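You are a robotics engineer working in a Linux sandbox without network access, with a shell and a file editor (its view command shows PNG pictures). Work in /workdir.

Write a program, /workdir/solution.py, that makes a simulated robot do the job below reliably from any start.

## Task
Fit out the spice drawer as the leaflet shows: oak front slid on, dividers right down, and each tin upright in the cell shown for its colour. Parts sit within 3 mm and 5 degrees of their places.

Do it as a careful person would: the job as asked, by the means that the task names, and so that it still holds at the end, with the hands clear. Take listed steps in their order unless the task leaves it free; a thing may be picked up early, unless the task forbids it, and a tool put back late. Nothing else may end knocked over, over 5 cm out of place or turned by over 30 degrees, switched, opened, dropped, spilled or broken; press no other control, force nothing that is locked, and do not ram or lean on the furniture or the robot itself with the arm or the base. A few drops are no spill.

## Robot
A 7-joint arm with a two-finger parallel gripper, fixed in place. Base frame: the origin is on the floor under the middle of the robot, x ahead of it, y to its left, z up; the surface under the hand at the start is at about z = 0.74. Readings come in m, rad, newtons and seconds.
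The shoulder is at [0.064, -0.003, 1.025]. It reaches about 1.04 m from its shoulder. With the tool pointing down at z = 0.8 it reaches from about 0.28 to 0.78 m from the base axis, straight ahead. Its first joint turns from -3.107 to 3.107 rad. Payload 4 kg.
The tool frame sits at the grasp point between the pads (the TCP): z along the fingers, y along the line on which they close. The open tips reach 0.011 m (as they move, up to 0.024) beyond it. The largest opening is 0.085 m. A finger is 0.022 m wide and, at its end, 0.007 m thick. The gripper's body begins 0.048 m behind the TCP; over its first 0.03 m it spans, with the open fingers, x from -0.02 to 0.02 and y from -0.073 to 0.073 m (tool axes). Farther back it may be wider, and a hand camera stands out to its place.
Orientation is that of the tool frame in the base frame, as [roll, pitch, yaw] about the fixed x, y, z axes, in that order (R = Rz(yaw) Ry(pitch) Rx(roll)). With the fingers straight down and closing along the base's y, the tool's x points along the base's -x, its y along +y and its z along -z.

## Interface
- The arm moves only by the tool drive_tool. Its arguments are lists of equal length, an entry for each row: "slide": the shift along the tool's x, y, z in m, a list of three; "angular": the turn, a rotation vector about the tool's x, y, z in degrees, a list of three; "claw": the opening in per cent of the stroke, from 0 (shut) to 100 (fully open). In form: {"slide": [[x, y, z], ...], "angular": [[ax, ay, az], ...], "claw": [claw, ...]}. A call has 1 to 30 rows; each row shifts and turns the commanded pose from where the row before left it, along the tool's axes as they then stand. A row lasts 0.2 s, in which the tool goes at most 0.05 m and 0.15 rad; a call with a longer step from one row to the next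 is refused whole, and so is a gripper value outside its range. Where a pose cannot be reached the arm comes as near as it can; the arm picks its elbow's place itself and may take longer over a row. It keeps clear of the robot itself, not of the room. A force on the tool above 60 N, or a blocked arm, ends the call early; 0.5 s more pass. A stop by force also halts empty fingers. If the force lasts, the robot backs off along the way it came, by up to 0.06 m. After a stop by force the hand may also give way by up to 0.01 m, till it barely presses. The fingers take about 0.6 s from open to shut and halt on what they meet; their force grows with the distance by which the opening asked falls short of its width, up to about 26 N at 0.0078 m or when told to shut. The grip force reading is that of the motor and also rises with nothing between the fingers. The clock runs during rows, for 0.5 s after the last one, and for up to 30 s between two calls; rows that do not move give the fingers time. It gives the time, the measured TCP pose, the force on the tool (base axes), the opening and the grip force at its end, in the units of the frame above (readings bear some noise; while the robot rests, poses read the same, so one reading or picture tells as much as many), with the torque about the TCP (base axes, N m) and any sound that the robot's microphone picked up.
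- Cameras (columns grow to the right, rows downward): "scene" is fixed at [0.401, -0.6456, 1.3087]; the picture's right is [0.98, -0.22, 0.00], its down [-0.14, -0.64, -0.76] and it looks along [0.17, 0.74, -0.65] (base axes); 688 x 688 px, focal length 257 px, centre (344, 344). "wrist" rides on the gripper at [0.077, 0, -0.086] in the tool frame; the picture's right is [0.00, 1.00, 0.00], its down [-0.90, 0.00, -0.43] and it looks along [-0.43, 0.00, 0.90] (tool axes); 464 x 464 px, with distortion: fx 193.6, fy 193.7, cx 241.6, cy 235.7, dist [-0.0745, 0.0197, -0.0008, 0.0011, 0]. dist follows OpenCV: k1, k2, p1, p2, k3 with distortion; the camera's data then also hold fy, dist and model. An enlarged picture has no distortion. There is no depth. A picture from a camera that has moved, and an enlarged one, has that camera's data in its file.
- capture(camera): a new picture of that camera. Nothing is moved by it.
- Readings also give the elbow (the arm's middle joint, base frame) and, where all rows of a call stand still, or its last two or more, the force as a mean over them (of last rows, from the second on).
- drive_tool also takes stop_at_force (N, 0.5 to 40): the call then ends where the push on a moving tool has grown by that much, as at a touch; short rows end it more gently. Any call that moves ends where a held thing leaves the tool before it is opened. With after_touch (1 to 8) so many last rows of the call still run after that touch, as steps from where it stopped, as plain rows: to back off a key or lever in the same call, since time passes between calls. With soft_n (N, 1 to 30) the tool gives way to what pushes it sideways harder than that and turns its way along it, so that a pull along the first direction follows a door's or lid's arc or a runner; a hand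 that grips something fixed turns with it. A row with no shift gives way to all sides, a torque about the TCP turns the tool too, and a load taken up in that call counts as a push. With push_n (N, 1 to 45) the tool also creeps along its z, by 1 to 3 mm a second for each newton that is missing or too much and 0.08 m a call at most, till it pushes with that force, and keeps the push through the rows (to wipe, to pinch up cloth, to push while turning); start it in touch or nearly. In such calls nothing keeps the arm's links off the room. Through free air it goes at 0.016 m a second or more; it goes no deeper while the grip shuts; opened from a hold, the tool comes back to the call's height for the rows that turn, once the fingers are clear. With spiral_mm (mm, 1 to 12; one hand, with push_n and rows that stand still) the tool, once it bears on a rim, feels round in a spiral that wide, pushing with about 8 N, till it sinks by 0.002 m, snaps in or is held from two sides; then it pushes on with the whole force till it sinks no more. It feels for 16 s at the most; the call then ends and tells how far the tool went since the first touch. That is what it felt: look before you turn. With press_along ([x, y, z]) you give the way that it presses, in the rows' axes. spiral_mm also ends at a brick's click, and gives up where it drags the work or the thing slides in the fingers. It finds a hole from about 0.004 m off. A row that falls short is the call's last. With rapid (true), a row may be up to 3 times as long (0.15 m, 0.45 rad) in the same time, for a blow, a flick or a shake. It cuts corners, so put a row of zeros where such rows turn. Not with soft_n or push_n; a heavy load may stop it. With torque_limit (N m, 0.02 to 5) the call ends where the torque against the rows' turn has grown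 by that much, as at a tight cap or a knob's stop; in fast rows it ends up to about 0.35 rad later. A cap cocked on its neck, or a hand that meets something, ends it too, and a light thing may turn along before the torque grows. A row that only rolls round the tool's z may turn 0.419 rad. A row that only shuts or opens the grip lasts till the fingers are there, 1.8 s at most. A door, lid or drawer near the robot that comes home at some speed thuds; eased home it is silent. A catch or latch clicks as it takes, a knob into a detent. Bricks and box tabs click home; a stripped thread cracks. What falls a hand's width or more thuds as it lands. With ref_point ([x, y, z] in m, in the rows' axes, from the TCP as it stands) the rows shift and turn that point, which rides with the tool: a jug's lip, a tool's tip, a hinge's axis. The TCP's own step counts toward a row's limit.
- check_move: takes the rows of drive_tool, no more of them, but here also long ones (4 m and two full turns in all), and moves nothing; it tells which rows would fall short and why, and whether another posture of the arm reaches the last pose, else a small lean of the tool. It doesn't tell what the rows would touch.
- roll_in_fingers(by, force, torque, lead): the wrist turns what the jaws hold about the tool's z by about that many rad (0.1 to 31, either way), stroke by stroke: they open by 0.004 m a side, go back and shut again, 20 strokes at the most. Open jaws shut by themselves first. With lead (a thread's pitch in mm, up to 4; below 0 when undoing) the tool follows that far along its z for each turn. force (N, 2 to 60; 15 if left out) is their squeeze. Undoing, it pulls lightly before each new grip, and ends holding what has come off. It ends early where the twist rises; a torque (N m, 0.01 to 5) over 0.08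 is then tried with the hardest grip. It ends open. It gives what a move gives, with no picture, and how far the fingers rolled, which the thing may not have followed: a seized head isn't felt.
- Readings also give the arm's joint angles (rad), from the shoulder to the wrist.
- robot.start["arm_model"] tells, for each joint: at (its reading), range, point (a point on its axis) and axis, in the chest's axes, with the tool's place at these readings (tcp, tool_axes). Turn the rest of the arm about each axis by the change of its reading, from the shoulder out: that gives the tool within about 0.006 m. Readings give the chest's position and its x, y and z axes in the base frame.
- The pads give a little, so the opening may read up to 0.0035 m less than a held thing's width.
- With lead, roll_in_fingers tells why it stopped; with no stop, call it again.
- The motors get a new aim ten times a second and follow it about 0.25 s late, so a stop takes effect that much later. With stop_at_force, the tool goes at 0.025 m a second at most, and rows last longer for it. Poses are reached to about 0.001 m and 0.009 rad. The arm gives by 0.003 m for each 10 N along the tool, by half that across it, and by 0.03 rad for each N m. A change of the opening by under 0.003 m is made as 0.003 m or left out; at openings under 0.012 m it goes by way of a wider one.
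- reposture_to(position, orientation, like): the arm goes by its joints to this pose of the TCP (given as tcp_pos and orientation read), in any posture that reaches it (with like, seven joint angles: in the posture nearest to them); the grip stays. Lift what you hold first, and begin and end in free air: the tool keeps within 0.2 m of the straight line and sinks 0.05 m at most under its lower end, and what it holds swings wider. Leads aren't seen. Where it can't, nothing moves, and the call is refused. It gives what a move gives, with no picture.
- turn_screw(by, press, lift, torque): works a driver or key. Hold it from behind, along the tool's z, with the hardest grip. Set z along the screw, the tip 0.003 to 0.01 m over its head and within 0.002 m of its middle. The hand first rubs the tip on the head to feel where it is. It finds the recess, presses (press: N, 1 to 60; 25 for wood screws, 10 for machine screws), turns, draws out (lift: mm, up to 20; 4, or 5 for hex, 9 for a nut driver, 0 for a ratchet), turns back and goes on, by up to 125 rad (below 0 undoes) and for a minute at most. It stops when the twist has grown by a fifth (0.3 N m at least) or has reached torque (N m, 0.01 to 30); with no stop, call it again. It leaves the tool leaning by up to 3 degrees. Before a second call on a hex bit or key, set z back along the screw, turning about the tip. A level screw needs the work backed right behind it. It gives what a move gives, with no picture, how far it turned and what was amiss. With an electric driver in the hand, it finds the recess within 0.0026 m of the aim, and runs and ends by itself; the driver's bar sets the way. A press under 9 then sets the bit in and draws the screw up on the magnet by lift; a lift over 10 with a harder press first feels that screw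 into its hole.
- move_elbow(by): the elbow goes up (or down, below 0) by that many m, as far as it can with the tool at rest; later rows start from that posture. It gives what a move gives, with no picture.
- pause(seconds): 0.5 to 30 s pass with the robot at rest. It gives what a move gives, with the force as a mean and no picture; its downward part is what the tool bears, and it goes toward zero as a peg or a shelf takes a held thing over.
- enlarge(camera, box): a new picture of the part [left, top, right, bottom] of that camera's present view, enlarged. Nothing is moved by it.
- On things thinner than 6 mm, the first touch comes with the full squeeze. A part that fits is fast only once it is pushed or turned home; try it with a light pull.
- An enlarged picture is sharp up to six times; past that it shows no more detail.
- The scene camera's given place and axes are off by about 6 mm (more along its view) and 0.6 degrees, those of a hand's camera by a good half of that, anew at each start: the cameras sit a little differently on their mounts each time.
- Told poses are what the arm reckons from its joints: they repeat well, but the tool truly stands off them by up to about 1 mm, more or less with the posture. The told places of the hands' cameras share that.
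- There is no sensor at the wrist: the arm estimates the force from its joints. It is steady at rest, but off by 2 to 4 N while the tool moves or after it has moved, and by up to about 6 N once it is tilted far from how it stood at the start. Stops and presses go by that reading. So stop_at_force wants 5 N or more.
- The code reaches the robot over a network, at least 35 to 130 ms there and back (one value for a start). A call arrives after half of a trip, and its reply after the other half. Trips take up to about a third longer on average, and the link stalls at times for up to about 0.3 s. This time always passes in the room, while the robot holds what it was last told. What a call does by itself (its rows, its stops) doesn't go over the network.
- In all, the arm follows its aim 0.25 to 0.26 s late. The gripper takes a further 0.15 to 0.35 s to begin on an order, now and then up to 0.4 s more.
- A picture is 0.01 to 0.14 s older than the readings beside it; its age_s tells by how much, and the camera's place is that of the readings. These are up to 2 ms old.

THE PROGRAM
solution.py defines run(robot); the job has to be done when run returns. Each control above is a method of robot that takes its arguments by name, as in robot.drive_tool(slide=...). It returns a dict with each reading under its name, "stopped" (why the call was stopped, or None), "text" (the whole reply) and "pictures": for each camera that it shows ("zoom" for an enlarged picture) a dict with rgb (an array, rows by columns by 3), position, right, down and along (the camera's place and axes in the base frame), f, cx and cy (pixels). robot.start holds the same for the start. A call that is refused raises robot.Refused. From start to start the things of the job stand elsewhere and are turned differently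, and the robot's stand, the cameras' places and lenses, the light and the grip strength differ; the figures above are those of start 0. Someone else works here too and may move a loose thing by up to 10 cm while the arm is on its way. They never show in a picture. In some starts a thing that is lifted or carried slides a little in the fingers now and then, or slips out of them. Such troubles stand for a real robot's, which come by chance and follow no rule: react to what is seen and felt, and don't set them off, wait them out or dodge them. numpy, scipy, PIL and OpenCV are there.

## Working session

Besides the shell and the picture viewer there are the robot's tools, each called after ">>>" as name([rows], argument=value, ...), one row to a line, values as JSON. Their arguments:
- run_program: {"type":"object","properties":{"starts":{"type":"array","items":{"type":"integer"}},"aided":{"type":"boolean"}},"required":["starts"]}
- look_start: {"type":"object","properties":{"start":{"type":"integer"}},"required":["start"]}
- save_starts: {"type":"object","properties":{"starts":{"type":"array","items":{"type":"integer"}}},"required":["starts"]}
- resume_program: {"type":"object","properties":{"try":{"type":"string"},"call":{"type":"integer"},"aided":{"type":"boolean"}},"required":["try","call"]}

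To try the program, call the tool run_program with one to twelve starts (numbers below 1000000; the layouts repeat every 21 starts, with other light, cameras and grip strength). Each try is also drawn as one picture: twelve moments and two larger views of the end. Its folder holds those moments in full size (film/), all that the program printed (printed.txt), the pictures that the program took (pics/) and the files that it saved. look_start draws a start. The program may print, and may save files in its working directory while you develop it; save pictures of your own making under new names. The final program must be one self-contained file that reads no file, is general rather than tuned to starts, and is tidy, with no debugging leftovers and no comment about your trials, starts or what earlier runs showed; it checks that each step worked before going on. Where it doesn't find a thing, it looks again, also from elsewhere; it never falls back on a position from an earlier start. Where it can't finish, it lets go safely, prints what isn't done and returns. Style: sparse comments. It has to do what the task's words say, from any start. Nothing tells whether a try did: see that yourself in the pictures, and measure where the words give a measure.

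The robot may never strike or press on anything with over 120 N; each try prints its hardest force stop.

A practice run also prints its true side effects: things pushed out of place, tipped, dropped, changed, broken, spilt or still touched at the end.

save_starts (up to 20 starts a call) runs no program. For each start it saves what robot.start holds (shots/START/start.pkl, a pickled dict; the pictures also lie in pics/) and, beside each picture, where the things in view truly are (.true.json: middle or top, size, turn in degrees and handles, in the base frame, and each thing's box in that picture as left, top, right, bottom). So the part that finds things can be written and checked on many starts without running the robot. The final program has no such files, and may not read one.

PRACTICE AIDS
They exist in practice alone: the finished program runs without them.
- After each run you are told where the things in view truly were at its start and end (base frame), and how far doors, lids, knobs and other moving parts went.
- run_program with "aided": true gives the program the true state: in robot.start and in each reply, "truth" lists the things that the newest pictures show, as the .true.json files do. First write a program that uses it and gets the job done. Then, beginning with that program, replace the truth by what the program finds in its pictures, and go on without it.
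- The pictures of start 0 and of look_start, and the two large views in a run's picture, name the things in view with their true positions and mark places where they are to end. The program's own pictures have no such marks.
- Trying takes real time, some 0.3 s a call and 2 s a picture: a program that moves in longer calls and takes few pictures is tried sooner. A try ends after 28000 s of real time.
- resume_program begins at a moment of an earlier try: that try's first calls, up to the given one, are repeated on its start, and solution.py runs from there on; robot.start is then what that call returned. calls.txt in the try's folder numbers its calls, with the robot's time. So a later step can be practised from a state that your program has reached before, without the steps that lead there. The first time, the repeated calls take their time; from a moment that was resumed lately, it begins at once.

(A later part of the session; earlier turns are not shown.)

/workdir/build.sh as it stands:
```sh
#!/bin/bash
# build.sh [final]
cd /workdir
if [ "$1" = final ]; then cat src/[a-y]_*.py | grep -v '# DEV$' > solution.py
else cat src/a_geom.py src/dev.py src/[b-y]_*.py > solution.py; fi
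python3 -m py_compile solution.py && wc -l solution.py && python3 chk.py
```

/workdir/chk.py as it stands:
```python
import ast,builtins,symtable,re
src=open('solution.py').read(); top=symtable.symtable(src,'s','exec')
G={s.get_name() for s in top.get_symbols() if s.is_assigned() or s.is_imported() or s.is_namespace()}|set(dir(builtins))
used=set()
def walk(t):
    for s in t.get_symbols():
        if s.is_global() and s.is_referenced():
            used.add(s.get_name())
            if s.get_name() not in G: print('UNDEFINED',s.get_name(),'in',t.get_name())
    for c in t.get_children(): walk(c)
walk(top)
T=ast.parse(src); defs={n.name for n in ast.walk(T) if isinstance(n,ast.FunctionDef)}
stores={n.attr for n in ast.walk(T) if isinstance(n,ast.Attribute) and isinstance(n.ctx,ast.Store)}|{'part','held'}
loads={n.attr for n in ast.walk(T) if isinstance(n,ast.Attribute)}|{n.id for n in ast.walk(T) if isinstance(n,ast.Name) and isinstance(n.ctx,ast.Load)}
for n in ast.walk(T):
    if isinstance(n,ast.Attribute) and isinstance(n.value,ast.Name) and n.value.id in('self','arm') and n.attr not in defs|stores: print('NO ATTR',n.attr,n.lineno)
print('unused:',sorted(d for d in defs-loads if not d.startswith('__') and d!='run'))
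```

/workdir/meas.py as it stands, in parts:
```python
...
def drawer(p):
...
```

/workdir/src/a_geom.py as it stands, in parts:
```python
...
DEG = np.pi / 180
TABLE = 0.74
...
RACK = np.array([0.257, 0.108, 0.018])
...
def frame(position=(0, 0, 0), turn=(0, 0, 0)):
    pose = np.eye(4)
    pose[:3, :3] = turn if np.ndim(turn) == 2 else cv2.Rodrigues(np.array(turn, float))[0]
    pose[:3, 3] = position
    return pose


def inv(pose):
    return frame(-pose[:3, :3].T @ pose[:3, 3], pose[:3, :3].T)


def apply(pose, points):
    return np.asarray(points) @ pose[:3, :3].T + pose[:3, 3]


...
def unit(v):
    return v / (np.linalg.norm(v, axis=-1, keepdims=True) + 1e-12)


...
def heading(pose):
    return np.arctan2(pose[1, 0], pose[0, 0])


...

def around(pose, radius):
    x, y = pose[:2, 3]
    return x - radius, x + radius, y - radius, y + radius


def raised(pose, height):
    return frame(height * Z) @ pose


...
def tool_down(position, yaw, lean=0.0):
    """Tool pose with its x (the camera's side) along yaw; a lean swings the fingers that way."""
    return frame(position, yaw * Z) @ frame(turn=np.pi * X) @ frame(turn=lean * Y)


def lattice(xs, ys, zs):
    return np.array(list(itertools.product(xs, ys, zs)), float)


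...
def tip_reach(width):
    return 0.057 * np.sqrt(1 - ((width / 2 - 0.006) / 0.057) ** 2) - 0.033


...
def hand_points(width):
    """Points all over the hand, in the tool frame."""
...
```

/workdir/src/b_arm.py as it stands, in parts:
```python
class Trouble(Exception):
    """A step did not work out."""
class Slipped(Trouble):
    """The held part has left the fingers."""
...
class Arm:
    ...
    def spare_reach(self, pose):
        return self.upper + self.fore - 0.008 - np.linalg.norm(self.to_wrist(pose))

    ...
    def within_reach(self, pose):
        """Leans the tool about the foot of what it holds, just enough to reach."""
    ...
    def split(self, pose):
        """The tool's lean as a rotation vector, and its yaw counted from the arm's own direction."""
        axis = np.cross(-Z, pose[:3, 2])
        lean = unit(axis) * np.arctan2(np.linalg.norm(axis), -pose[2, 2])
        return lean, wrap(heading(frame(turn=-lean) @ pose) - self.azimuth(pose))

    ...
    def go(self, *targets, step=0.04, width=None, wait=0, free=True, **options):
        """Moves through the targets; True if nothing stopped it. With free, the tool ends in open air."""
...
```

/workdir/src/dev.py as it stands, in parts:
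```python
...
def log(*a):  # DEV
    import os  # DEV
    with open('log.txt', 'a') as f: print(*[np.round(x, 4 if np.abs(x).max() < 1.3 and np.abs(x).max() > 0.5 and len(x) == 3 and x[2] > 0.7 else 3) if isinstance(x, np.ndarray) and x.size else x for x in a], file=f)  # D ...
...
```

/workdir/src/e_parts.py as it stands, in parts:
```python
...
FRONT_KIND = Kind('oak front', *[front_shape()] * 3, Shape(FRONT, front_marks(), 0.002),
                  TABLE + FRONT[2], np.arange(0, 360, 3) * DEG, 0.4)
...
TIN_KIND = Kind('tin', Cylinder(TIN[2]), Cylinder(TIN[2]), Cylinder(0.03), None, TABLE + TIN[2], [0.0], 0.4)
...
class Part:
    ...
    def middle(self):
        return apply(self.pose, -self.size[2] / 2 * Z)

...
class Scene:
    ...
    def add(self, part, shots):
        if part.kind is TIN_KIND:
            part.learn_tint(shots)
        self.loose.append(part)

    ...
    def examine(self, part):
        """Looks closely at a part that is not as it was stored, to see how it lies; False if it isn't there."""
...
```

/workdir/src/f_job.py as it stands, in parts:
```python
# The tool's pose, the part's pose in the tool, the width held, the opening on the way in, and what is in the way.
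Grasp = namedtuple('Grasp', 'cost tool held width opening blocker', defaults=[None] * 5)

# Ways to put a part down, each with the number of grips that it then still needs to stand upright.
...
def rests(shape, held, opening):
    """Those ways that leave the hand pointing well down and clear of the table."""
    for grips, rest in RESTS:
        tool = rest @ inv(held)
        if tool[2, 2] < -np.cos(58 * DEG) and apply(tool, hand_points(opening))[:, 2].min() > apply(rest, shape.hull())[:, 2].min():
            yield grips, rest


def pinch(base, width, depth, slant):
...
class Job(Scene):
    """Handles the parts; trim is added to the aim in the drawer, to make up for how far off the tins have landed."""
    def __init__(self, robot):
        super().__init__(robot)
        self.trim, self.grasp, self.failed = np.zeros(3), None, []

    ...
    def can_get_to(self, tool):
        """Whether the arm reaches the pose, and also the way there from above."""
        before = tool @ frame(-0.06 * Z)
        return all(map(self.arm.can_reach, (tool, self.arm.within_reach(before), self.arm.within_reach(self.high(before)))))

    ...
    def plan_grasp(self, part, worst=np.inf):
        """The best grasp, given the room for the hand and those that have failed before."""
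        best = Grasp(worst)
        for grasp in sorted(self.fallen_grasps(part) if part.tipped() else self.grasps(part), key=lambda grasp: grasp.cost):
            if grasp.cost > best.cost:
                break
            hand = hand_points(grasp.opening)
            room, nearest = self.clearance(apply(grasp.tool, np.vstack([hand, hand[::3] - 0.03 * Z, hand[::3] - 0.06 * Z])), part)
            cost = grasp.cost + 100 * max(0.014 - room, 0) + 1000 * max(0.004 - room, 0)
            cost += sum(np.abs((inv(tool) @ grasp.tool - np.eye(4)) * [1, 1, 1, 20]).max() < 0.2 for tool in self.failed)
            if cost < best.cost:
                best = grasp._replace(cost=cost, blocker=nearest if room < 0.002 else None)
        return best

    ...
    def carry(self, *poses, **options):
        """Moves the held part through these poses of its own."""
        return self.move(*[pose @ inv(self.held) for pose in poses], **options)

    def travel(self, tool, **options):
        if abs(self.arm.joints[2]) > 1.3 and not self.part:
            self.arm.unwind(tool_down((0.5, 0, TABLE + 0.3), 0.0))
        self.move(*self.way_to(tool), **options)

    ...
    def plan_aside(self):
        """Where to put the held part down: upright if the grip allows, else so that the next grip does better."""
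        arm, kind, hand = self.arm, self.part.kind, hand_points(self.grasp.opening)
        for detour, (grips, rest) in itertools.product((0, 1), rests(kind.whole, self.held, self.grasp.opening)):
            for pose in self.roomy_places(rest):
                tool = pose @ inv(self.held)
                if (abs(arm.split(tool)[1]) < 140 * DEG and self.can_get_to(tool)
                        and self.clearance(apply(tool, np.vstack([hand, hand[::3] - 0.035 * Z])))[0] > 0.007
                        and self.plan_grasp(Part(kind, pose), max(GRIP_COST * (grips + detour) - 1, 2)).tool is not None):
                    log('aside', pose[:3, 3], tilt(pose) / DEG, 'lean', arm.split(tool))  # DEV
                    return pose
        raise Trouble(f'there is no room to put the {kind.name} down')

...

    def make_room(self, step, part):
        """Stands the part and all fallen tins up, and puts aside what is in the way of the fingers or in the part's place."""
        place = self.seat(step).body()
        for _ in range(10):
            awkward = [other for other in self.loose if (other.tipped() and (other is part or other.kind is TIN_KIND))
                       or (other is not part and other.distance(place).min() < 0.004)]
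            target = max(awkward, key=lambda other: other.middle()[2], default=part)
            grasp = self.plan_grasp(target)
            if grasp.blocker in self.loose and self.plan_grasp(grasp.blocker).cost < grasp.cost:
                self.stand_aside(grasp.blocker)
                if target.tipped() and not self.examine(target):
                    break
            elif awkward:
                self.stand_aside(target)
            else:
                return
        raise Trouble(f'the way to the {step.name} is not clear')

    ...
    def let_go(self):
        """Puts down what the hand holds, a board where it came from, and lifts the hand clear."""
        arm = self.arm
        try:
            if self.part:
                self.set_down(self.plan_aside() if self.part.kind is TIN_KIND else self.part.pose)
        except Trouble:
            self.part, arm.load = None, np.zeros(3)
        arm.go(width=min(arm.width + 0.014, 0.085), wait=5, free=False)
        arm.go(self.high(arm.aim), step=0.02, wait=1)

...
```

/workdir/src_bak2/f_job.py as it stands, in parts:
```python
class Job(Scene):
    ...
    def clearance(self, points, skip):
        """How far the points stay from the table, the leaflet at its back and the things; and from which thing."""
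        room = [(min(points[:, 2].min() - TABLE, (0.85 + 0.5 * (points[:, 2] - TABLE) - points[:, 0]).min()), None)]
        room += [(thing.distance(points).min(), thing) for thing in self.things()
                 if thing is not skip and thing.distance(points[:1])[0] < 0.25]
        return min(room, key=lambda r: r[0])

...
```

View /workdir/runs/038_start107/film.png

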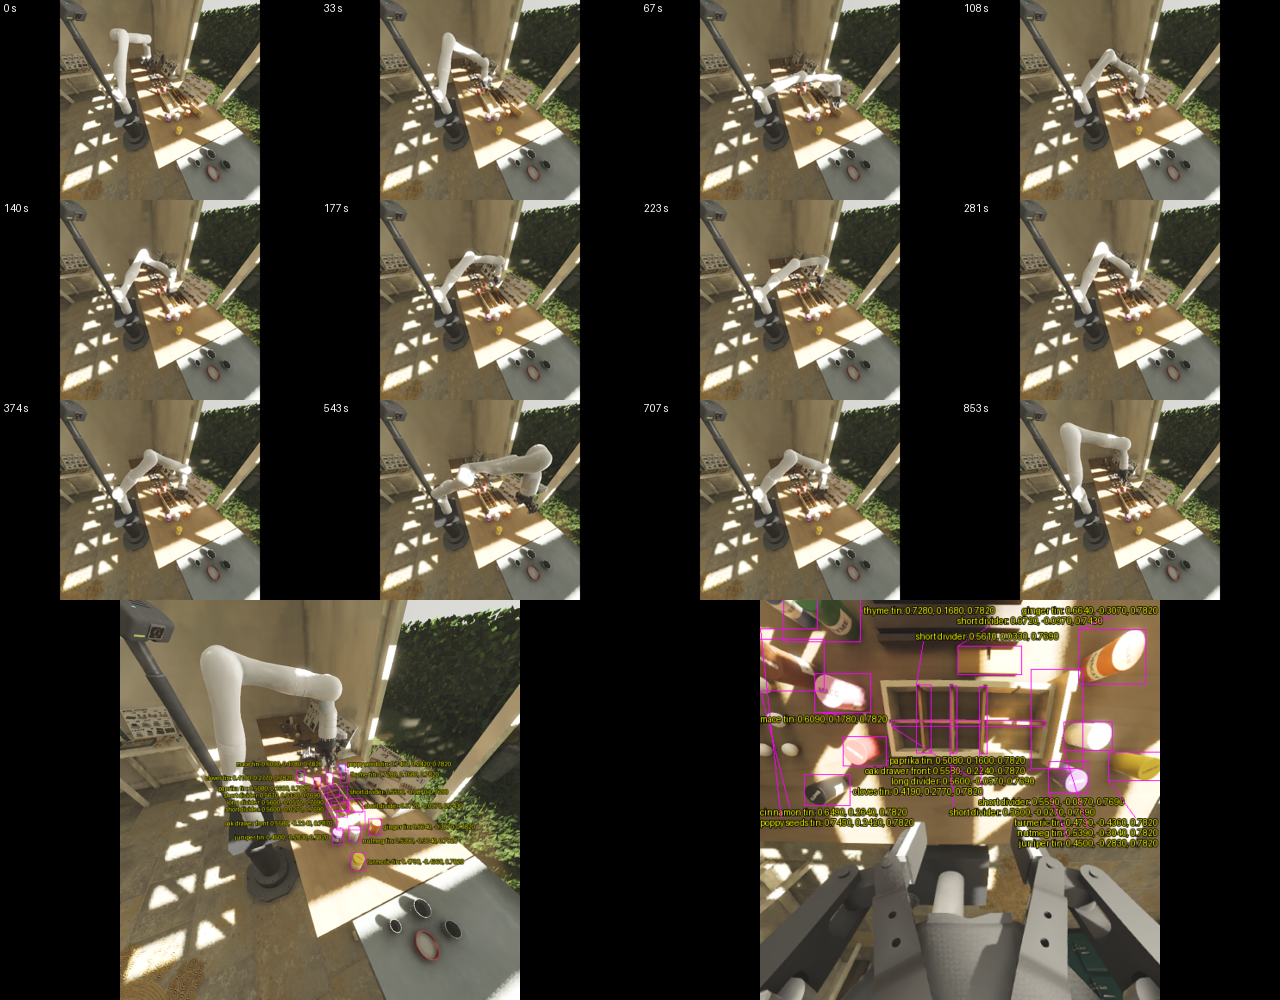

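```bash
cd /workdir && awk '/TROUBLE 109/,/TROUBLE 1135/' runs/038_start92/log.txt | grep '^grasp\|^near\|TROUBLE\|^aside\|^closer\|^lower\|  final\|part oak' | uniq | cut -c1-150 | head -75
```

```text
TROUBLE 109.1 the oak front slipped out of the fingers
closer tin [0.4857 0.1951 0.8249] 0.0 0.52
closer oak front [ 0.6346 -0.1257  0.8318] 0.0 0.14
closer oak front [ 0.6642 -0.1284  0.8319] 0.0 0.15
closer oak front [ 0.7541 -0.1096  0.832 ] 0.0 0.13
closer short divider [0.6758 0.0073 0.7885] 0.0 0.71
near oak front [ 0.7478 -0.4153  0.7494] 94 89 support 0.63 square 0.63 0.59
  final 0.68
near oak front [ 0.7478 -0.4156  0.7481] 94 90 support 0.75 square 0.68 0.61
  final 0.78
  part oak front [ 0.7936 -0.4126  0.749 ] 93.7 90 
grasp oak front 11.31 [ 0.7392 -0.4161  0.7721] yaw 4 lean [  1.449 -22.453   0.   ] 0.068 0.073 pad [  0.     23.091 -54.544]
aside [ 0.7125 -0.5275  0.749 ] 90.0 lean (array([-0.2777, -0.2777,  0.    ]), np.float64(-0.11277921123512691))
lower left 11.8
near oak front [ 0.6806 -0.4953  0.7492] 45 90 support 0.57 square 0.56 0.51
  final 0.75
grasp oak front 10.78 [ 0.6751 -0.4897  0.7714] yaw -45 lean [-10.633 -10.58    0.   ] 0.068 0.073 pad [  0.     22.428 -53.721]
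aside [ 0.7125 -0.5275  0.749 ] 90.0 lean (array([-0.1851, -0.1851,  0.    ]), np.float64(-0.11271021425321992))
lower left 11.8
near oak front [ 0.6805 -0.4941  0.7475] 45 90 support 0.61 square 0.46 0.6
  final 0.76
grasp oak front 10.78 [ 0.6751 -0.4885  0.7714] yaw -45 lean [-10.618 -10.596   0.   ] 0.068 0.073 pad [  0.     22.428 -53.721]
aside [ 0.7125 -0.5275  0.749 ] 90.0 lean (array([-0.1851, -0.1851,  0.    ]), np.float64(-0.1126503411372397))
lower left 12.1
near oak front [ 0.6819 -0.4947  0.7471] 45 90 support 0.65 square 0.46 0.62
  final 0.74
grasp oak front 10.78 [ 0.6763 -0.4891  0.7695] yaw -45 lean [-10.838 -10.795   0.   ] 0.068 0.073 pad [  0.     22.428 -53.721]
aside [ 0.7125 -0.5275  0.749 ] 90.0 lean (array([-0.1851, -0.1851,  0.    ]), np.float64(-0.11264080145735189))
lower left 10.4
near oak front [ 0.6815 -0.4952  0.7475] 45 90 support 0.72 square 0.53 0.65
  final 0.77
grasp oak front 10.78 [ 0.6761 -0.4898  0.7699] yaw -45 lean [-10.425 -10.576   0.   ] 0.068 0.073 pad [  0.     22.428 -53.721]
aside [ 0.7125 -0.5275  0.749 ] 90.0 lean (array([-0.1851, -0.1851,  0.    ]), np.float64(-0.11265232007008441))
lower left 10.4
near oak front [ 0.6806 -0.494   0.7478] 45 90 support 0.71 square 0.62 0.65
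  final 0.76
TROUBLE 562.0 the oak front does not stand yet
closer tin [0.4859 0.1948 0.8248] 0.0 0.51
closer oak front [ 0.6259 -0.1264  0.8319] 0.0 0.16
closer oak front [ 0.6772 -0.1239  0.8321] 0.0 0.14
closer oak front [ 0.7293 -0.1405  0.8317] 0.0 0.14
closer long divider [ 0.7505 -0.0694  0.7882] 0.0 0.53
closer short divider [0.6756 0.0075 0.7887] 0.0 0.69
near oak front [ 0.6795 -0.494   0.7495] 45 90 support 0.59 square 0.58 0.61
  final 0.61
near oak front [ 0.6805 -0.494   0.7471] 45 90 support 0.69 square 0.46 0.64
  final 0.77
  part oak front [ 0.7131 -0.5264  0.7469] 45.2 90 
grasp oak front 10.78 [ 0.6751 -0.4886  0.7696] yaw -45 lean [-10.34  -10.473   0.   ] 0.068 0.073 pad [  0.     22.428 -53.721]
aside [ 0.5375 -0.4975  0.749 ] 90.0 lean (array([ 0.1851, -0.1851,  0.    ]), np.float64(1.6691994211734862))
lower left 10.1
near oak front [ 0.5052 -0.529   0.7483] 134 90 support 0.49 square 0.50 0.44
  final 0.61
grasp oak front 2.42 [ 0.5033 -0.5319  0.7733] yaw 44 lean [-24.097  24.689   0.   ] 0.068 0.073 pad [ -0.     23.405 -47.952]
aside [ 0.715 -0.495  0.832] 0.0 lean (array([-0.    , -0.9163,  0.    ]), np.float64(0.6647935098101714))
lower left 11.6
near oak front [ 0.7151 -0.4947  0.7853] 90 0 support 0.64 square 0.63 0.67
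  final 0.66
grasp oak front 1.03 [ 0.7134 -0.489   0.8282] yaw 87 lean [-24.05  -6.61   0.  ] 0.018 0.046 pad [ 5.662  0.    -3.673]
grasp oak front 1.03 [ 0.7138 -0.489   0.8282] yaw 87 lean [-24.042  -6.639   0.   ] 0.018 0.046 pad [ 5.662  0.    -3.673]
lower left 2.6
grasp long divider 0.29 [ 0.7505 -0.0694  0.7851] yaw 89 lean [-0. -0.  0.] 0.006 0.022 pad [ 0.     0.    -3.079]
grasp long divider 0.28 [ 0.7506 -0.07    0.7852] yaw 89 lean [ 0.  0. -0.] 0.006 0.022 pad [ 0.     0.    -3.079]
lower left -0.6
grasp short divider 0.0 [ 0.711  -0.1454  0.7927] yaw 89 lean [-0. -0.  0.] 0.006 0.022 pad [0.    0.    3.921]
grasp short divider 0.0 [ 0.7113 -0.1457  0.7927] yaw 89 lean [ 0.  0. -0.] 0.006 0.022 pad [0.    0.    3.921]
lower left -3.9
grasp short divider 0.0 [0.7133 0.0074 0.7925] yaw 89 lean [-0. -0.  0.] 0.006 0.022 pad [0.    0.    3.921]
grasp short divider 0.0 [0.7144 0.0064 0.7925] yaw 89 lean [ 0.  0. -0.] 0.006 0.022 pad [0.    0.    3.921]
lower left -4.0
grasp short divider 0.06 [0.6756 0.0075 0.7926] yaw 89 lean [-0. -0.  0.] 0.006 0.022 pad [0.    0.    3.921]
grasp short divider 0.04 [0.6761 0.0068 0.7926] yaw 89 lean [ 0.  0. -0.] 0.006 0.022 pad [0.    0.    3.921]
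lower left -4.5
grasp short divider 0.08 [ 0.6731 -0.1445  0.7927] yaw 89 lean [-0. -0.  0.] 0.006 0.022 pad [0.    0.    3.921]
grasp short divider 0.08 [ 0.6734 -0.1447  0.7927] yaw 89 lean [ 0.  0. -0.] 0.006 0.022 pad [0.    0.    3.921]
```

```bash
cd /workdir && python3 - <<'E'
def sub(f,old,new):
    s=open(f).read(); assert s.count(old)==1,(f,old); open(f,'w').write(s.replace(old,new))
F='src/f_job.py'
sub(F,"""# The tool's pose, the part's pose in the tool, the width held, the opening on the way in, and what is in the way.
Grasp = namedtuple('Grasp', 'cost tool held width opening blocker', defaults=[None] * 5)
""","""# The tool's pose, the part's pose in the tool, the width held, the opening on the way in;
# the room that the hand has, and what is in its way.
Grasp = namedtuple('Grasp', 'cost tool held width opening room blocker', defaults=[None] * 4 + [0.0, None])
""")
sub(F,"""            yield grips, rest

""","""            # By its grooves, the front comes upright in one go.
            yield grips - int(shape is FRONT_KIND.whole and rest[2, 1] > 0.5), rest

""")
sub(F,"self.trim, self.grasp, self.failed = np.zeros(3), None, []","self.trim, self.grasp, self.failed, self.asides = np.zeros(3), None, [], []")
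sub(F,"""            cost += sum(np.abs((inv(tool) @ grasp.tool - np.eye(4)) * [1, 1, 1, 20]).max() < 0.2 for tool in self.failed)
""","""            cost += sum(alike(tool, grasp.tool, 0.01) for tool in self.failed)
""")
sub(F,"best = grasp._replace(cost=cost, blocker=nearest if room < 0.002 else None)","best = grasp._replace(cost=cost, room=room, blocker=nearest if room < 0.002 else None)")
sub('src/a_geom.py',"""def around(pose, radius):""","""def alike(a, b, within):
    move = inv(a) @ b
    return np.abs(move[:3, :3] - np.eye(3)).max() < 0.2 and np.abs(move[:3, 3]).max() < within


def around(pose, radius):""")
sub(F,"""                if (abs(arm.split(tool)[1]) < 140 * DEG and self.can_get_to(tool)
""","""                if (abs(arm.split(tool)[1]) < 140 * DEG and self.can_get_to(tool)
                        and not any(alike(pose, former, 0.06) for former in self.asides)
""")
sub(F,"""                    return pose
        raise Trouble(f'there is no room""","""                    self.asides += [pose] * bool(grips)
                    return pose
        raise Trouble(f'there is no room""")
sub(F,"""    def make_room(self, step, part):""","""    def drag_tools(self, part, way):
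        \"\"\"Poses of the shut fingers on the middle of a flat board as it shifts along the way, if they have room.\"\"\"
        arm, top = self.arm, part.middle() + (part.size[1] / 2 + tip_reach(0)) * Z
        upright = [tool_down(top, heading(part.pose) + k * np.pi / 2) for k in range(4)]
        for tool in sorted(upright, key=lambda tool: abs(arm.split(tool)[1]))[:3]:
            farthest = frame(min(way, key=lambda shift: arm.spare_reach(frame(shift) @ tool)))
            tools = [frame(shift) @ inv(farthest) @ arm.within_reach(farthest @ tool) for shift in way]
            if all(self.clearance(apply(pose, hand_points(0.0)), part)[0] > 0.004 for pose in tools):
                return tools
        return []

    def plan_drag(self, part):
        \"\"\"The shortest way, lengthwise and then across, to slide a flat board over the table to where it can be taken.\"\"\"
        start, body, along = part.pose, part.body(), unit(part.pose[:3, 0] * (X + Y))
        if part.kind is TIN_KIND or abs(start[2, 1]) < 0.8 or body[:, 2].min() > TABLE + 0.003:
            return []
        least = min(self.clearance(body, part)[0], 0.005) - 0.002
        for a, b in sorted(0.03 * lattice(range(-8, 9), range(-3, 4), [0])[:, :2], key=lambda legs: np.abs(legs).sum())[1:]:
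            way = np.vstack([np.linspace(0, a * along, 9), a * along + np.linspace(0, b * np.cross(Z, along), 4)])
            if all(self.clearance(body + shift, part)[0] > least for shift in way):
                part.pose = frame(way[-1]) @ start
                room, part.pose = self.plan_grasp(part).room, start
                tools = self.drag_tools(part, way) if room > 0.007 else []
                if tools:
                    return tools
        return []

    def drag(self, part, tools):
        arm, name = self.arm, part.kind.name
        self.lost.append(copy.copy(part))
        log('drag', name, tools[0][:3, 3], tools[-1][:3, 3], arm.split(tools[0]))  # DEV
        self.travel(tools[0], width=0.0)
        self.move(raised(tools[0], -0.008), stop_at_force=6, free=False)
        touch = arm.pose[2, 3] - tools[0][2, 3]
        if touch > 0.009:
            raise Trouble(f'something is in the way of the {name}')
        self.move(*[raised(tool, touch - 0.003) for tool in tools], step=0.01, free=False)
        part.pose = tools[-1] @ inv(tools[0]) @ part.pose
        if not self.examine(part):
            raise Trouble(f'the {name} has not slid along')

    def make_room(self, step, part):""")
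sub(F,"""                    break
            elif awkward:
""","""                    break
            elif grasp.room < 0.004 and (tools := self.plan_drag(target)):
                self.drag(target, tools)
            elif awkward:
""")
sub(F,"""        arm.go(width=min(arm.width + 0.014, 0.085), wait=5, free=False)
""","""        if not arm.claw:
            arm.go(width=min(arm.width + 0.014, 0.085), wait=5, free=False)
""")
E
python3 --version; cat > dev/e15.py <<'E'


def run(robot):
    """Dev: lets a short divider topple flat beside the rack, then does the dividers."""
    job = Job(robot); arm = job.arm
    job.todo = job.todo[1:3] + job.todo[:1] + job.todo[3:]
    job.review = lambda: None
    orig, hold, dropped = job.fit_part, job.measure_hold, set()
    def measure_hold(*a):
        name = job.todo[0].name
        if name not in dropped and name == 'short divider 1':
            dropped.add(name)
            part, rack = job.part, job.rack.pose
            side = np.sign(apply(inv(rack), job.drawer.pose[:3, 3])[1])
            x = np.clip(apply(inv(rack), part.pose[:3, 3])[0], -0.06, 0.06)
            foot = rack @ frame((x, side * (RACK[1] / 2 + 0.007), -RACK[2] + 0.003))
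            pose = foot @ frame(turn=-side * 12 * DEG * X) @ frame(0.044 * Z)
            if pose[:3, 0] @ part.pose[:3, 0] < 0: pose = pose @ frame(turn=np.pi * Z)
            job.travel(pose @ inv(job.held)); job.carry(pose, stop_at_force=8)
            arm.go(width=0.03, wait=5, free=False)
            job.part, arm.load = None, np.zeros(3); part.pose = arm.pose @ job.held
            arm.go(arm.aim @ frame(-0.05 * Z), step=0.02)
            raise Slipped('dropped on purpose')
        return hold(*a)
    def fit_part(step):
        if step.kind is FRONT_KIND or step.kind is TIN_KIND: raise KeyboardInterrupt
        orig(step)
    job.fit_part, job.measure_hold = fit_part, measure_hold
    try: job.run()
    except KeyboardInterrupt: pass
E
./build.sh
```

```text
Python 3.13.15
1681 solution.py
unused: []
```

>>> run_program(starts=[107,92])

```text
start 107: the program ran to its end; ended at 643 s after 373 calls; force stops 0; side effects: none; picture: runs/039_start107/film.png
truly, at the start (base frame, m): oak drawer front middle [0.775, -0.306, 0.786], turned 9.0 degrees; long divider middle [0.788, -0.021, 0.767], turned -90.0 degrees; short divider middle [0.712, -0.097, 0.767], turned -90.0 degrees; short divider middle [0.712, 0.055, 0.767], turned -90.0 degrees; short divider middle [0.75, -0.097, 0.767], turned -90.0 degrees; short divider middle [0.75, 0.055, 0.767], turned -90.0 degrees; cinnamon tin middle [0.649, 0.264, 0.782], turned 63.0 degrees; paprika tin middle [0.508, 0.16, 0.782], turned -129.0 degrees; turmeric tin middle [0.479, -0.436, 0.782], turned -60.0 degrees; thyme tin middle [0.728, 0.168, 0.782], turned -81.0 degrees; cloves tin middle [0.419, 0.277, 0.782], turned -52.0 degrees; ginger tin middle [0.664, -0.307, 0.782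], turned -153.0 degrees; poppy seeds tin middle [0.745, 0.242, 0.782], turned -81.0 degrees; mace tin middle [0.609, 0.178, 0.782], turned -102.0 degrees; nutmeg tin middle [0.539, -0.304, 0.782], turned -74.0 degrees; juniper tin middle [0.45, -0.283, 0.782], turned -80.0 degrees
truly, at the end (base frame, m): oak drawer front middle [0.567, -0.225, 0.787], turned -90.0 degrees; long divider middle [0.567, -0.059, 0.769], turned 90.0 degrees; short divider middle [0.567, -0.149, 0.769], turned 180.0 degrees; short divider middle [0.567, 0.032, 0.769], turned 180.0 degrees; short divider middle [0.567, -0.089, 0.769], turned 180.0 degrees; short divider middle [0.567, -0.029, 0.769], turned 180.0 degrees; cinnamon tin middle [0.597, 0.061, 0.789], turned 86.0 degrees; paprika tin middle [0.596, 0.001, 0.789], turned -104.0 degrees; turmeric tin middle [0.597, -0.059, 0.789], turned -59.0 degrees; thyme tin middle [0.597, -0.118, 0.789], turned -156.0 degrees; cloves tin middle [0.597, -0.178, 0.789], turned -135.0 degrees; ginger tin middle [0.537, 0.062, 0.789], turned -89.0 degrees; poppy seeds tin middle [0.536, 0.001, 0.789], turned -55.0 degrees; mace tin middle [0.537, -0.058, 0.789], turned -165.0 degrees; nutmeg tin middle [0.538, -0.119, 0.789], turned -87.0 degrees; juniper tin middle [0.537, -0.178, 0.789], turned -89.0 degrees
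The drawer is fitted out.

start 92: the program ran to its end; ended at 854 s after 470 calls; force stops 0; side effects: none; picture: runs/039_start92/film.png
truly, at the start (base frame, m): oak drawer front middle [0.705, -0.363, 0.786], turned -11.0 degrees; long divider middle [0.751, -0.069, 0.767], turned -91.0 degrees; short divider middle [0.674, -0.144, 0.767], turned -91.0 degrees; short divider middle [0.676, 0.008, 0.767], turned -91.0 degrees; short divider middle [0.712, -0.145, 0.767], turned -91.0 degrees; short divider middle [0.714, 0.007, 0.767], turned -91.0 degrees; cinnamon tin middle [0.507, 0.109, 0.782], turned -135.0 degrees; paprika tin middle [0.442, 0.016, 0.782], turned -68.0 degrees; turmeric tin middle [0.433, -0.444, 0.782], turned -73.0 degrees; thyme tin middle [0.743, 0.127, 0.782], turned -99.0 degrees; cloves tin middle [0.486, 0.195, 0.782], turned -24.0 degrees; ginger tin middle [0.615, -0.37, 0.782], turned -104.0 degrees; poppy seeds tin middle [0.705, 0.223, 0.782], turned -118.0 degrees; mace tin middle [0.624, 0.106, 0.782], turned -77.0 degrees; nutmeg tin middle [0.537, -0.418, 0.782], turned -70.0 degrees; juniper tin middle [0.461, -0.316, 0.782], turned -88.0 degrees
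truly, at the end (base frame, m): oak drawer front middle [0.57, -0.273, 0.787], turned -90.0 degrees; long divider middle [0.571, -0.106, 0.769], turned 90.0 degrees; short divider middle [0.57, -0.195, 0.769], turned 180.0 degrees; short divider middle [0.571, -0.135, 0.769], turned 180.0 degrees; short divider middle [0.571, -0.015, 0.769], turned 180.0 degrees; short divider middle [0.571, -0.076, 0.769], turned 180.0 degrees; cinnamon tin middle [0.602, 0.016, 0.789], turned -103.0 degrees; paprika tin middle [0.601, -0.045, 0.789], turned -110.0 degrees; turmeric tin middle [0.602, -0.106, 0.789], turned -68.0 degrees; thyme tin middle [0.601, -0.166, 0.789], turned -154.0 degrees; cloves tin middle [0.601, -0.225, 0.789], turned -94.0 degrees; ginger tin middle [0.541, 0.014, 0.789], turned -26.0 degrees; poppy seeds tin middle [0.54, -0.047, 0.789], turned 179.0 degrees; mace tin middle [0.541, -0.105, 0.789], turned -163.0 degrees; nutmeg tin middle [0.54, -0.166, 0.789], turned 168.0 degrees; juniper tin middle [0.54, -0.226, 0.789], turned -141.0 degrees
cinnamon tin: the tin is no longer where it was
nutmeg tin: the tin slipped out of the fingers
The drawer is fitted out.
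```

```bash
cd /workdir && ls && wc -l src/*.py && cat build.sh ex.sh && cat dev/e15.py
```

```text
__pycache__
build.sh
cal3.npy
chk.py
closer.pkl
col.pkl
dev
ex.sh
lay.py
lay.txt
m.png
m2.png
m_scene.png
m_t1.png
m_t7.png
meas.py
meas2.py
meas3.py
mont.py
o1.txt
o2.txt
off.py
par3.pkl
par3b.pkl
pics
res.py
runs
shots
slips.py
solution.py
src
src_bak1
src_bak2
src_bak3
src_bak4
src_bak5
src_bak6
src_bak7
start0
t.py
t1.py
t10.py
t11.py
t12.py
t13.py
t14.py
t15.py
t16.py
t17.py
t18.py
t19.py
t2.py
t20.py
t21.py
t22.py
t23.py
t24.py
t25.py
t3.py
t3b.py
t4.py
t5.py
t6.py
t7.py
t8.py
t9.py
tins.pkl
tr.py
v.py
v2.py
vt.py
  128 src/a_geom.py
  128 src/b_arm.py
   69 src/c_cam.py
  324 src/d_fit.py
   22 src/dev.py
  451 src/e_parts.py
  559 src/f_job.py
 1681 total
#!/bin/bash
# build.sh [final]
cd /workdir
if [ "$1" = final ]; then cat src/[a-y]_*.py | grep -v '# DEV$' > solution.py
else cat src/a_geom.py src/dev.py src/[b-y]_*.py > solution.py; fi
python3 -m py_compile solution.py && wc -l solution.py && python3 chk.py
#!/bin/bash
# ex.sh file : dev build plus an experiment's run()
cd /workdir; cat src/a_geom.py src/dev.py src/[b-y]_*.py "$1" > solution.py; python3 -m py_compile solution.py && wc -l solution.py && python3 chk.py


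def run(robot):
    """Dev: lets a short divider topple flat beside the rack, then does the dividers."""
    job = Job(robot); arm = job.arm
    job.todo = job.todo[1:3] + job.todo[:1] + job.todo[3:]
    job.review = lambda: None
    orig, hold, dropped = job.fit_part, job.measure_hold, set()
    def measure_hold(*a):
        name = job.todo[0].name
        if name not in dropped and name == 'short divider 1':
            dropped.add(name)
            part, rack = job.part, job.rack.pose
            side = np.sign(apply(inv(rack), job.drawer.pose[:3, 3])[1])
            x = np.clip(apply(inv(rack), part.pose[:3, 3])[0], -0.06, 0.06)
            foot = rack @ frame((x, side * (RACK[1] / 2 + 0.007), -RACK[2] + 0.003))
            pose = foot @ frame(turn=-side * 12 * DEG * X) @ frame(0.044 * Z)
            if pose[:3, 0] @ part.pose[:3, 0] < 0: pose = pose @ frame(turn=np.pi * Z)
            job.travel(pose @ inv(job.held)); job.carry(pose, stop_at_force=8)
            arm.go(width=0.03, wait=5, free=False)
            job.part, arm.load = None, np.zeros(3); part.pose = arm.pose @ job.held
            arm.go(arm.aim @ frame(-0.05 * Z), step=0.02)
            raise Slipped('dropped on purpose')
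        return hold(*a)
    def fit_part(step):
        if step.kind is FRONT_KIND or step.kind is TIN_KIND: raise KeyboardInterrupt
        orig(step)
    job.fit_part, job.measure_hold = fit_part, measure_hold
    try: job.run()
    except KeyboardInterrupt: pass
```

```bash
cd /workdir && cat src/a_geom.py src/b_arm.py
```

```text
"""Fits out the spice drawer: oak front, long divider, short dividers, then the tins row by row."""
import copy
import functools
import itertools
from collections import Counter, namedtuple

import cv2
import numpy as np
from scipy.fft import fft2, ifft2, next_fast_len
from scipy.optimize import linear_sum_assignment
from scipy.spatial.transform import Rotation

X, Y, Z = np.eye(3)
DEG = np.pi / 180
TABLE = 0.74
AREA = (0.24, 0.92, -0.74, 0.64)

# A part's frame lies in the middle of its top, z up, x along its length.
DRAWER = np.array([0.314, 0.134, 0.058])
FRONT = np.array([0.156, 0.018, 0.092])
PULL = np.array([0.100, 0.0065, 0.012])
RACK = np.array([0.257, 0.108, 0.018])
LONG = np.array([0.301, 0.006, 0.044])
SHORT = np.array([0.121, 0.006, 0.044])
TIN = np.array([0.048, 0.048, 0.085])
WALL, FLOOR, PITCH, RACK_FLOOR = 0.010, 0.007, 0.060, 0.005
GROOVES = PITCH * np.array([-1.5, -0.5, 0.5, 1.5])


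def frame(position=(0, 0, 0), turn=(0, 0, 0)):
    pose = np.eye(4)
    pose[:3, :3] = turn if np.ndim(turn) == 2 else cv2.Rodrigues(np.array(turn, float))[0]
    pose[:3, 3] = position
    return pose


def inv(pose):
    return frame(-pose[:3, :3].T @ pose[:3, 3], pose[:3, :3].T)


def apply(pose, points):
    return np.asarray(points) @ pose[:3, :3].T + pose[:3, 3]


def rotvec(pose):
    return Rotation.from_matrix(pose[:3, :3]).as_rotvec()


def unit(v):
    return v / (np.linalg.norm(v, axis=-1, keepdims=True) + 1e-12)


def wrap(angle, period=2 * np.pi):
    return (angle + period / 2) % period - period / 2


def heading(pose):
    return np.arctan2(pose[1, 0], pose[0, 0])


def tilt(pose):
    return np.arccos(np.clip(pose[2, 2], -1, 1))


def gap(a, b):
    return np.linalg.norm(a[:2, 3] - b[:2, 3])


def alike(a, b, within):
    move = inv(a) @ b
    return np.abs(move[:3, :3] - np.eye(3)).max() < 0.2 and np.abs(move[:3, 3]).max() < within


def around(pose, radius):
    x, y = pose[:2, 3]
    return x - radius, x + radius, y - radius, y + radius


def raised(pose, height):
    return frame(height * Z) @ pose


def turned_about(pose, pivot, turn):
    return frame(pivot, turn) @ frame(-np.asarray(pivot)) @ pose


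def tool_down(position, yaw, lean=0.0):
    """Tool pose with its x (the camera's side) along yaw; a lean swings the fingers that way."""
    return frame(position, yaw * Z) @ frame(turn=np.pi * X) @ frame(turn=lean * Y)


def lattice(xs, ys, zs):
    return np.array(list(itertools.product(xs, ys, zs)), float)


def box_corners(low, high):
    return lattice(*zip(low, high))


def tip_reach(width):
    return 0.057 * np.sqrt(1 - ((width / 2 - 0.006) / 0.057) ** 2) - 0.033


def hand_parts(width):
    """Corner sets of the convex pieces of the hand, in the tool frame; the camera comes last."""
    h, tip = width / 2, tip_reach(width)
    parts = []
    for side in (1, -1):
        knuckle = box_corners((-0.016, h, tip - 0.058), (0.016, h + 0.026, tip - 0.044))
        pieces = [box_corners((-0.011, h, tip - 0.044), (0.011, h + 0.008, tip)),
                  np.vstack([knuckle, box_corners((-0.02, h, tip - 0.044), (0.02, h + 0.012, tip - 0.038))]),
                  np.vstack([knuckle, box_corners((-0.02, 0.005, -0.09), (0.02, 0.074, -0.062))])]
        parts += [piece * [1, side, 1] for piece in pieces]
    return parts + [box_corners((-0.02, -0.04, -0.09), (0.02, 0.04, -0.046)),
                    box_corners((-0.062, -0.043, -0.2), (0.03, 0.043, -0.078)),
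                    box_corners((0.06, -0.024, -0.115), (0.104, 0.024, -0.076))]


@functools.lru_cache(None)
def hand_points(width):
    """Points all over the hand, in the tool frame."""
    points = []
    for part in hand_parts(width):
        for a, b in itertools.combinations(part, 2):
            points.append(np.linspace(a, b, int(np.linalg.norm(b - a) / 0.012) + 2))
    return np.unique(np.round(np.vstack(points) / 0.002), axis=0) * 0.002


class Trouble(Exception):
    """A step did not work out."""


class Slipped(Trouble):
    """The held part has left the fingers."""


class Missing(Trouble):
    """A part is nowhere to be seen."""


class Arm:
    """Drives the tool along straight paths and keeps track of the pose that it is told to hold."""

    def __init__(self, robot):
        self.robot = robot
        start, model = robot.start, robot.start['arm_model']
        chest = frame(start['chest position'], np.array(start['chest axes']).T)
        joints = apply(chest, model['point'])
        self.shoulder = np.array([*joints[0, :2], joints[1, 2]])
        self.hand = np.linalg.norm(apply(chest, model['tcp']) - joints[5])
        self.upper, self.fore = np.linalg.norm(joints[3] - joints[1]), np.linalg.norm(joints[5] - joints[3])
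        self.claw = 100.0
        self.load = np.zeros(3)
        self.note(start, True)

    def note(self, reply, anew=False):
        self.pose = frame(reply['tcp_pos'], Rotation.from_euler('xyz', reply['orientation']).as_matrix())
        self.width, self.joints, self.stopped = reply['width'], reply['joint angles'], reply['stopped']
        self.force = np.array(reply['ft_force']); self.t = reply['t']; self.elbow = np.array(reply['elbow']); self.torque = np.array(reply['torque']); self.truth = near_truth(reply, self.pose)  # DEV
        if anew:
            self.aim, self.readings = self.pose.copy(), 0

    def azimuth(self, pose):
        return np.arctan2(*(pose[:2, 3] - self.shoulder[:2])[::-1])

    def to_wrist(self, pose):
        return pose[:3, 3] - self.hand * pose[:3, 2] - self.shoulder

    def spare_reach(self, pose):
        return self.upper + self.fore - 0.008 - np.linalg.norm(self.to_wrist(pose))

    def can_reach(self, pose):
        """Whether the arm gets there with its elbow up and the wrist bent down, neither too little nor too far."""
        span = self.to_wrist(pose)
        length, along = np.linalg.norm(span), unit(span)
        cosine = np.clip((length ** 2 + self.fore ** 2 - self.upper ** 2) / (2 * length * self.fore), -1, 1)
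        forearm = along * cosine - unit(Z - along * along[2]) * np.sqrt(1 - cosine ** 2)
        down = np.cross(unit(np.cross(Z, along)), forearm)
        bend = np.arccos(forearm @ pose[:3, 2])
        return self.spare_reach(pose) > 0 and length > 0.3 and down @ pose[:3, 2] > 0 and 0.35 < bend < 1.95

    def within_reach(self, pose):
        """Leans the tool about the foot of what it holds, just enough to reach."""
        pivot = apply(pose, self.load)
        axis = unit(np.cross(Z, self.shoulder - pivot))
        for _ in range(40):
            short = -self.spare_reach(pose)
            if short <= 0:
                break
            pose = turned_about(pose, pivot, axis * min(0.05, 2.5 * short + 1e-4))
        return pose

    def split(self, pose):
        """The tool's lean as a rotation vector, and its yaw counted from the arm's own direction."""
        axis = np.cross(-Z, pose[:3, 2])
        lean = unit(axis) * np.arctan2(np.linalg.norm(axis), -pose[2, 2])
        return lean, wrap(heading(frame(turn=-lean) @ pose) - self.azimuth(pose))

    def path(self, start, end, step):
        """Poses from start to end that never turn the wrist through its dead zone."""
        (lean0, yaw0), (lean1, yaw1) = self.split(start), self.split(end)
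        yaw0, yaw1 = yaw0 + self.azimuth(start), yaw1 + self.azimuth(end)
        foot0, foot1 = apply(start, self.load), apply(end, self.load)
        turn = np.hypot(yaw1 - yaw0, np.linalg.norm(lean1 - lean0))
        count = max(1, int(np.ceil(max(np.linalg.norm(foot1 - foot0) / step, turn / 0.13))))
        poses = []
        for s in np.arange(1, count + 1) / count:
            pose = frame(foot0 + s * (foot1 - foot0), lean0 + s * (lean1 - lean0))
            poses.append(self.within_reach(pose @ tool_down((0, 0, 0), yaw0 + s * (yaw1 - yaw0)) @ frame(-self.load)))
        return poses

    def go(self, *targets, step=0.04, width=None, wait=0, free=True, **options):
        """Moves through the targets; True if nothing stopped it. With free, the tool ends in open air."""
        if width is not None:
            self.claw = float(np.clip(width / 0.085 * 100, 0, 100))
        rows, last = [], self.aim
        for target in targets:
            for pose in self.path(last, target, step):
                move = inv(last) @ pose
                count = int(max(np.linalg.norm(move[:3, 3]) / 0.049, np.linalg.norm(rotvec(move)) / 0.148)) + 1
                for k in range(1, count + 1):
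                    rows.append(last @ frame(move[:3, 3] * k / count, rotvec(move) * k / count))
                last = pose
        rows += [last] * wait
        for first in range(0, len(rows), 30):
            slides, turns, aim = [], [], self.aim
            for pose in rows[first:first + 30]:
                # The robot rounds its rows, so each one makes up for what the last left over.
                move = inv(aim) @ pose
                slides.append(np.round(move[:3, 3], 4).tolist())
                turns.append(np.round(rotvec(move) / DEG, 2).tolist())
                aim = aim @ frame(slides[-1], np.multiply(turns[-1], DEG))
            self.note(self.robot.drive_tool(slide=slides, angular=turns, claw=[self.claw] * len(slides), **options))
            self.aim = aim
            miss = inv(self.aim) @ self.pose
            log('   go', round(self.t, 1), self.aim[:3, 3], 'miss', (self.pose[:3, 3] - self.aim[:3, 3]) * 1e3, rotvec(miss) / DEG, 'F', self.force, 'w', self.width, 'el %.2f' % self.elbow[2], 'q', np.round(self.joints, 1), self.truth, (self.stopped or '')[:110])  # DEV
            if self.stopped or (free and np.linalg.norm(miss[:3, 3]) > 0.006):
                self.aim, self.readings = self.pose.copy(), 0
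                return False
            if free and targets:
                # Each move lands a little off at random, so the mean of the readings tells the aim.
                self.readings += 1
                share = 1 / min(self.readings, 8)
                self.aim = self.aim @ frame(miss[:3, 3] * share, rotvec(miss) * share)
        return True

    def unwind(self, pose):
        """Rises well above the table and goes to the pose in an elbow-up posture."""
        self.go(raised(self.aim, max(TABLE + 0.3 - self.aim[2, 3], 0)))
        pose = self.within_reach(pose)
        like = [self.azimuth(pose), 0.5, 0.0, 1.2, 0.0, 1.3, self.split(pose)[1]]
        angles = Rotation.from_matrix(pose[:3, :3]).as_euler('xyz').tolist()
        try:
            self.note(self.robot.reposture_to(position=pose[:3, 3].tolist(), orientation=angles, like=[float(q) for q in like]), True)
        except self.robot.Refused:
            self.go(pose)
```

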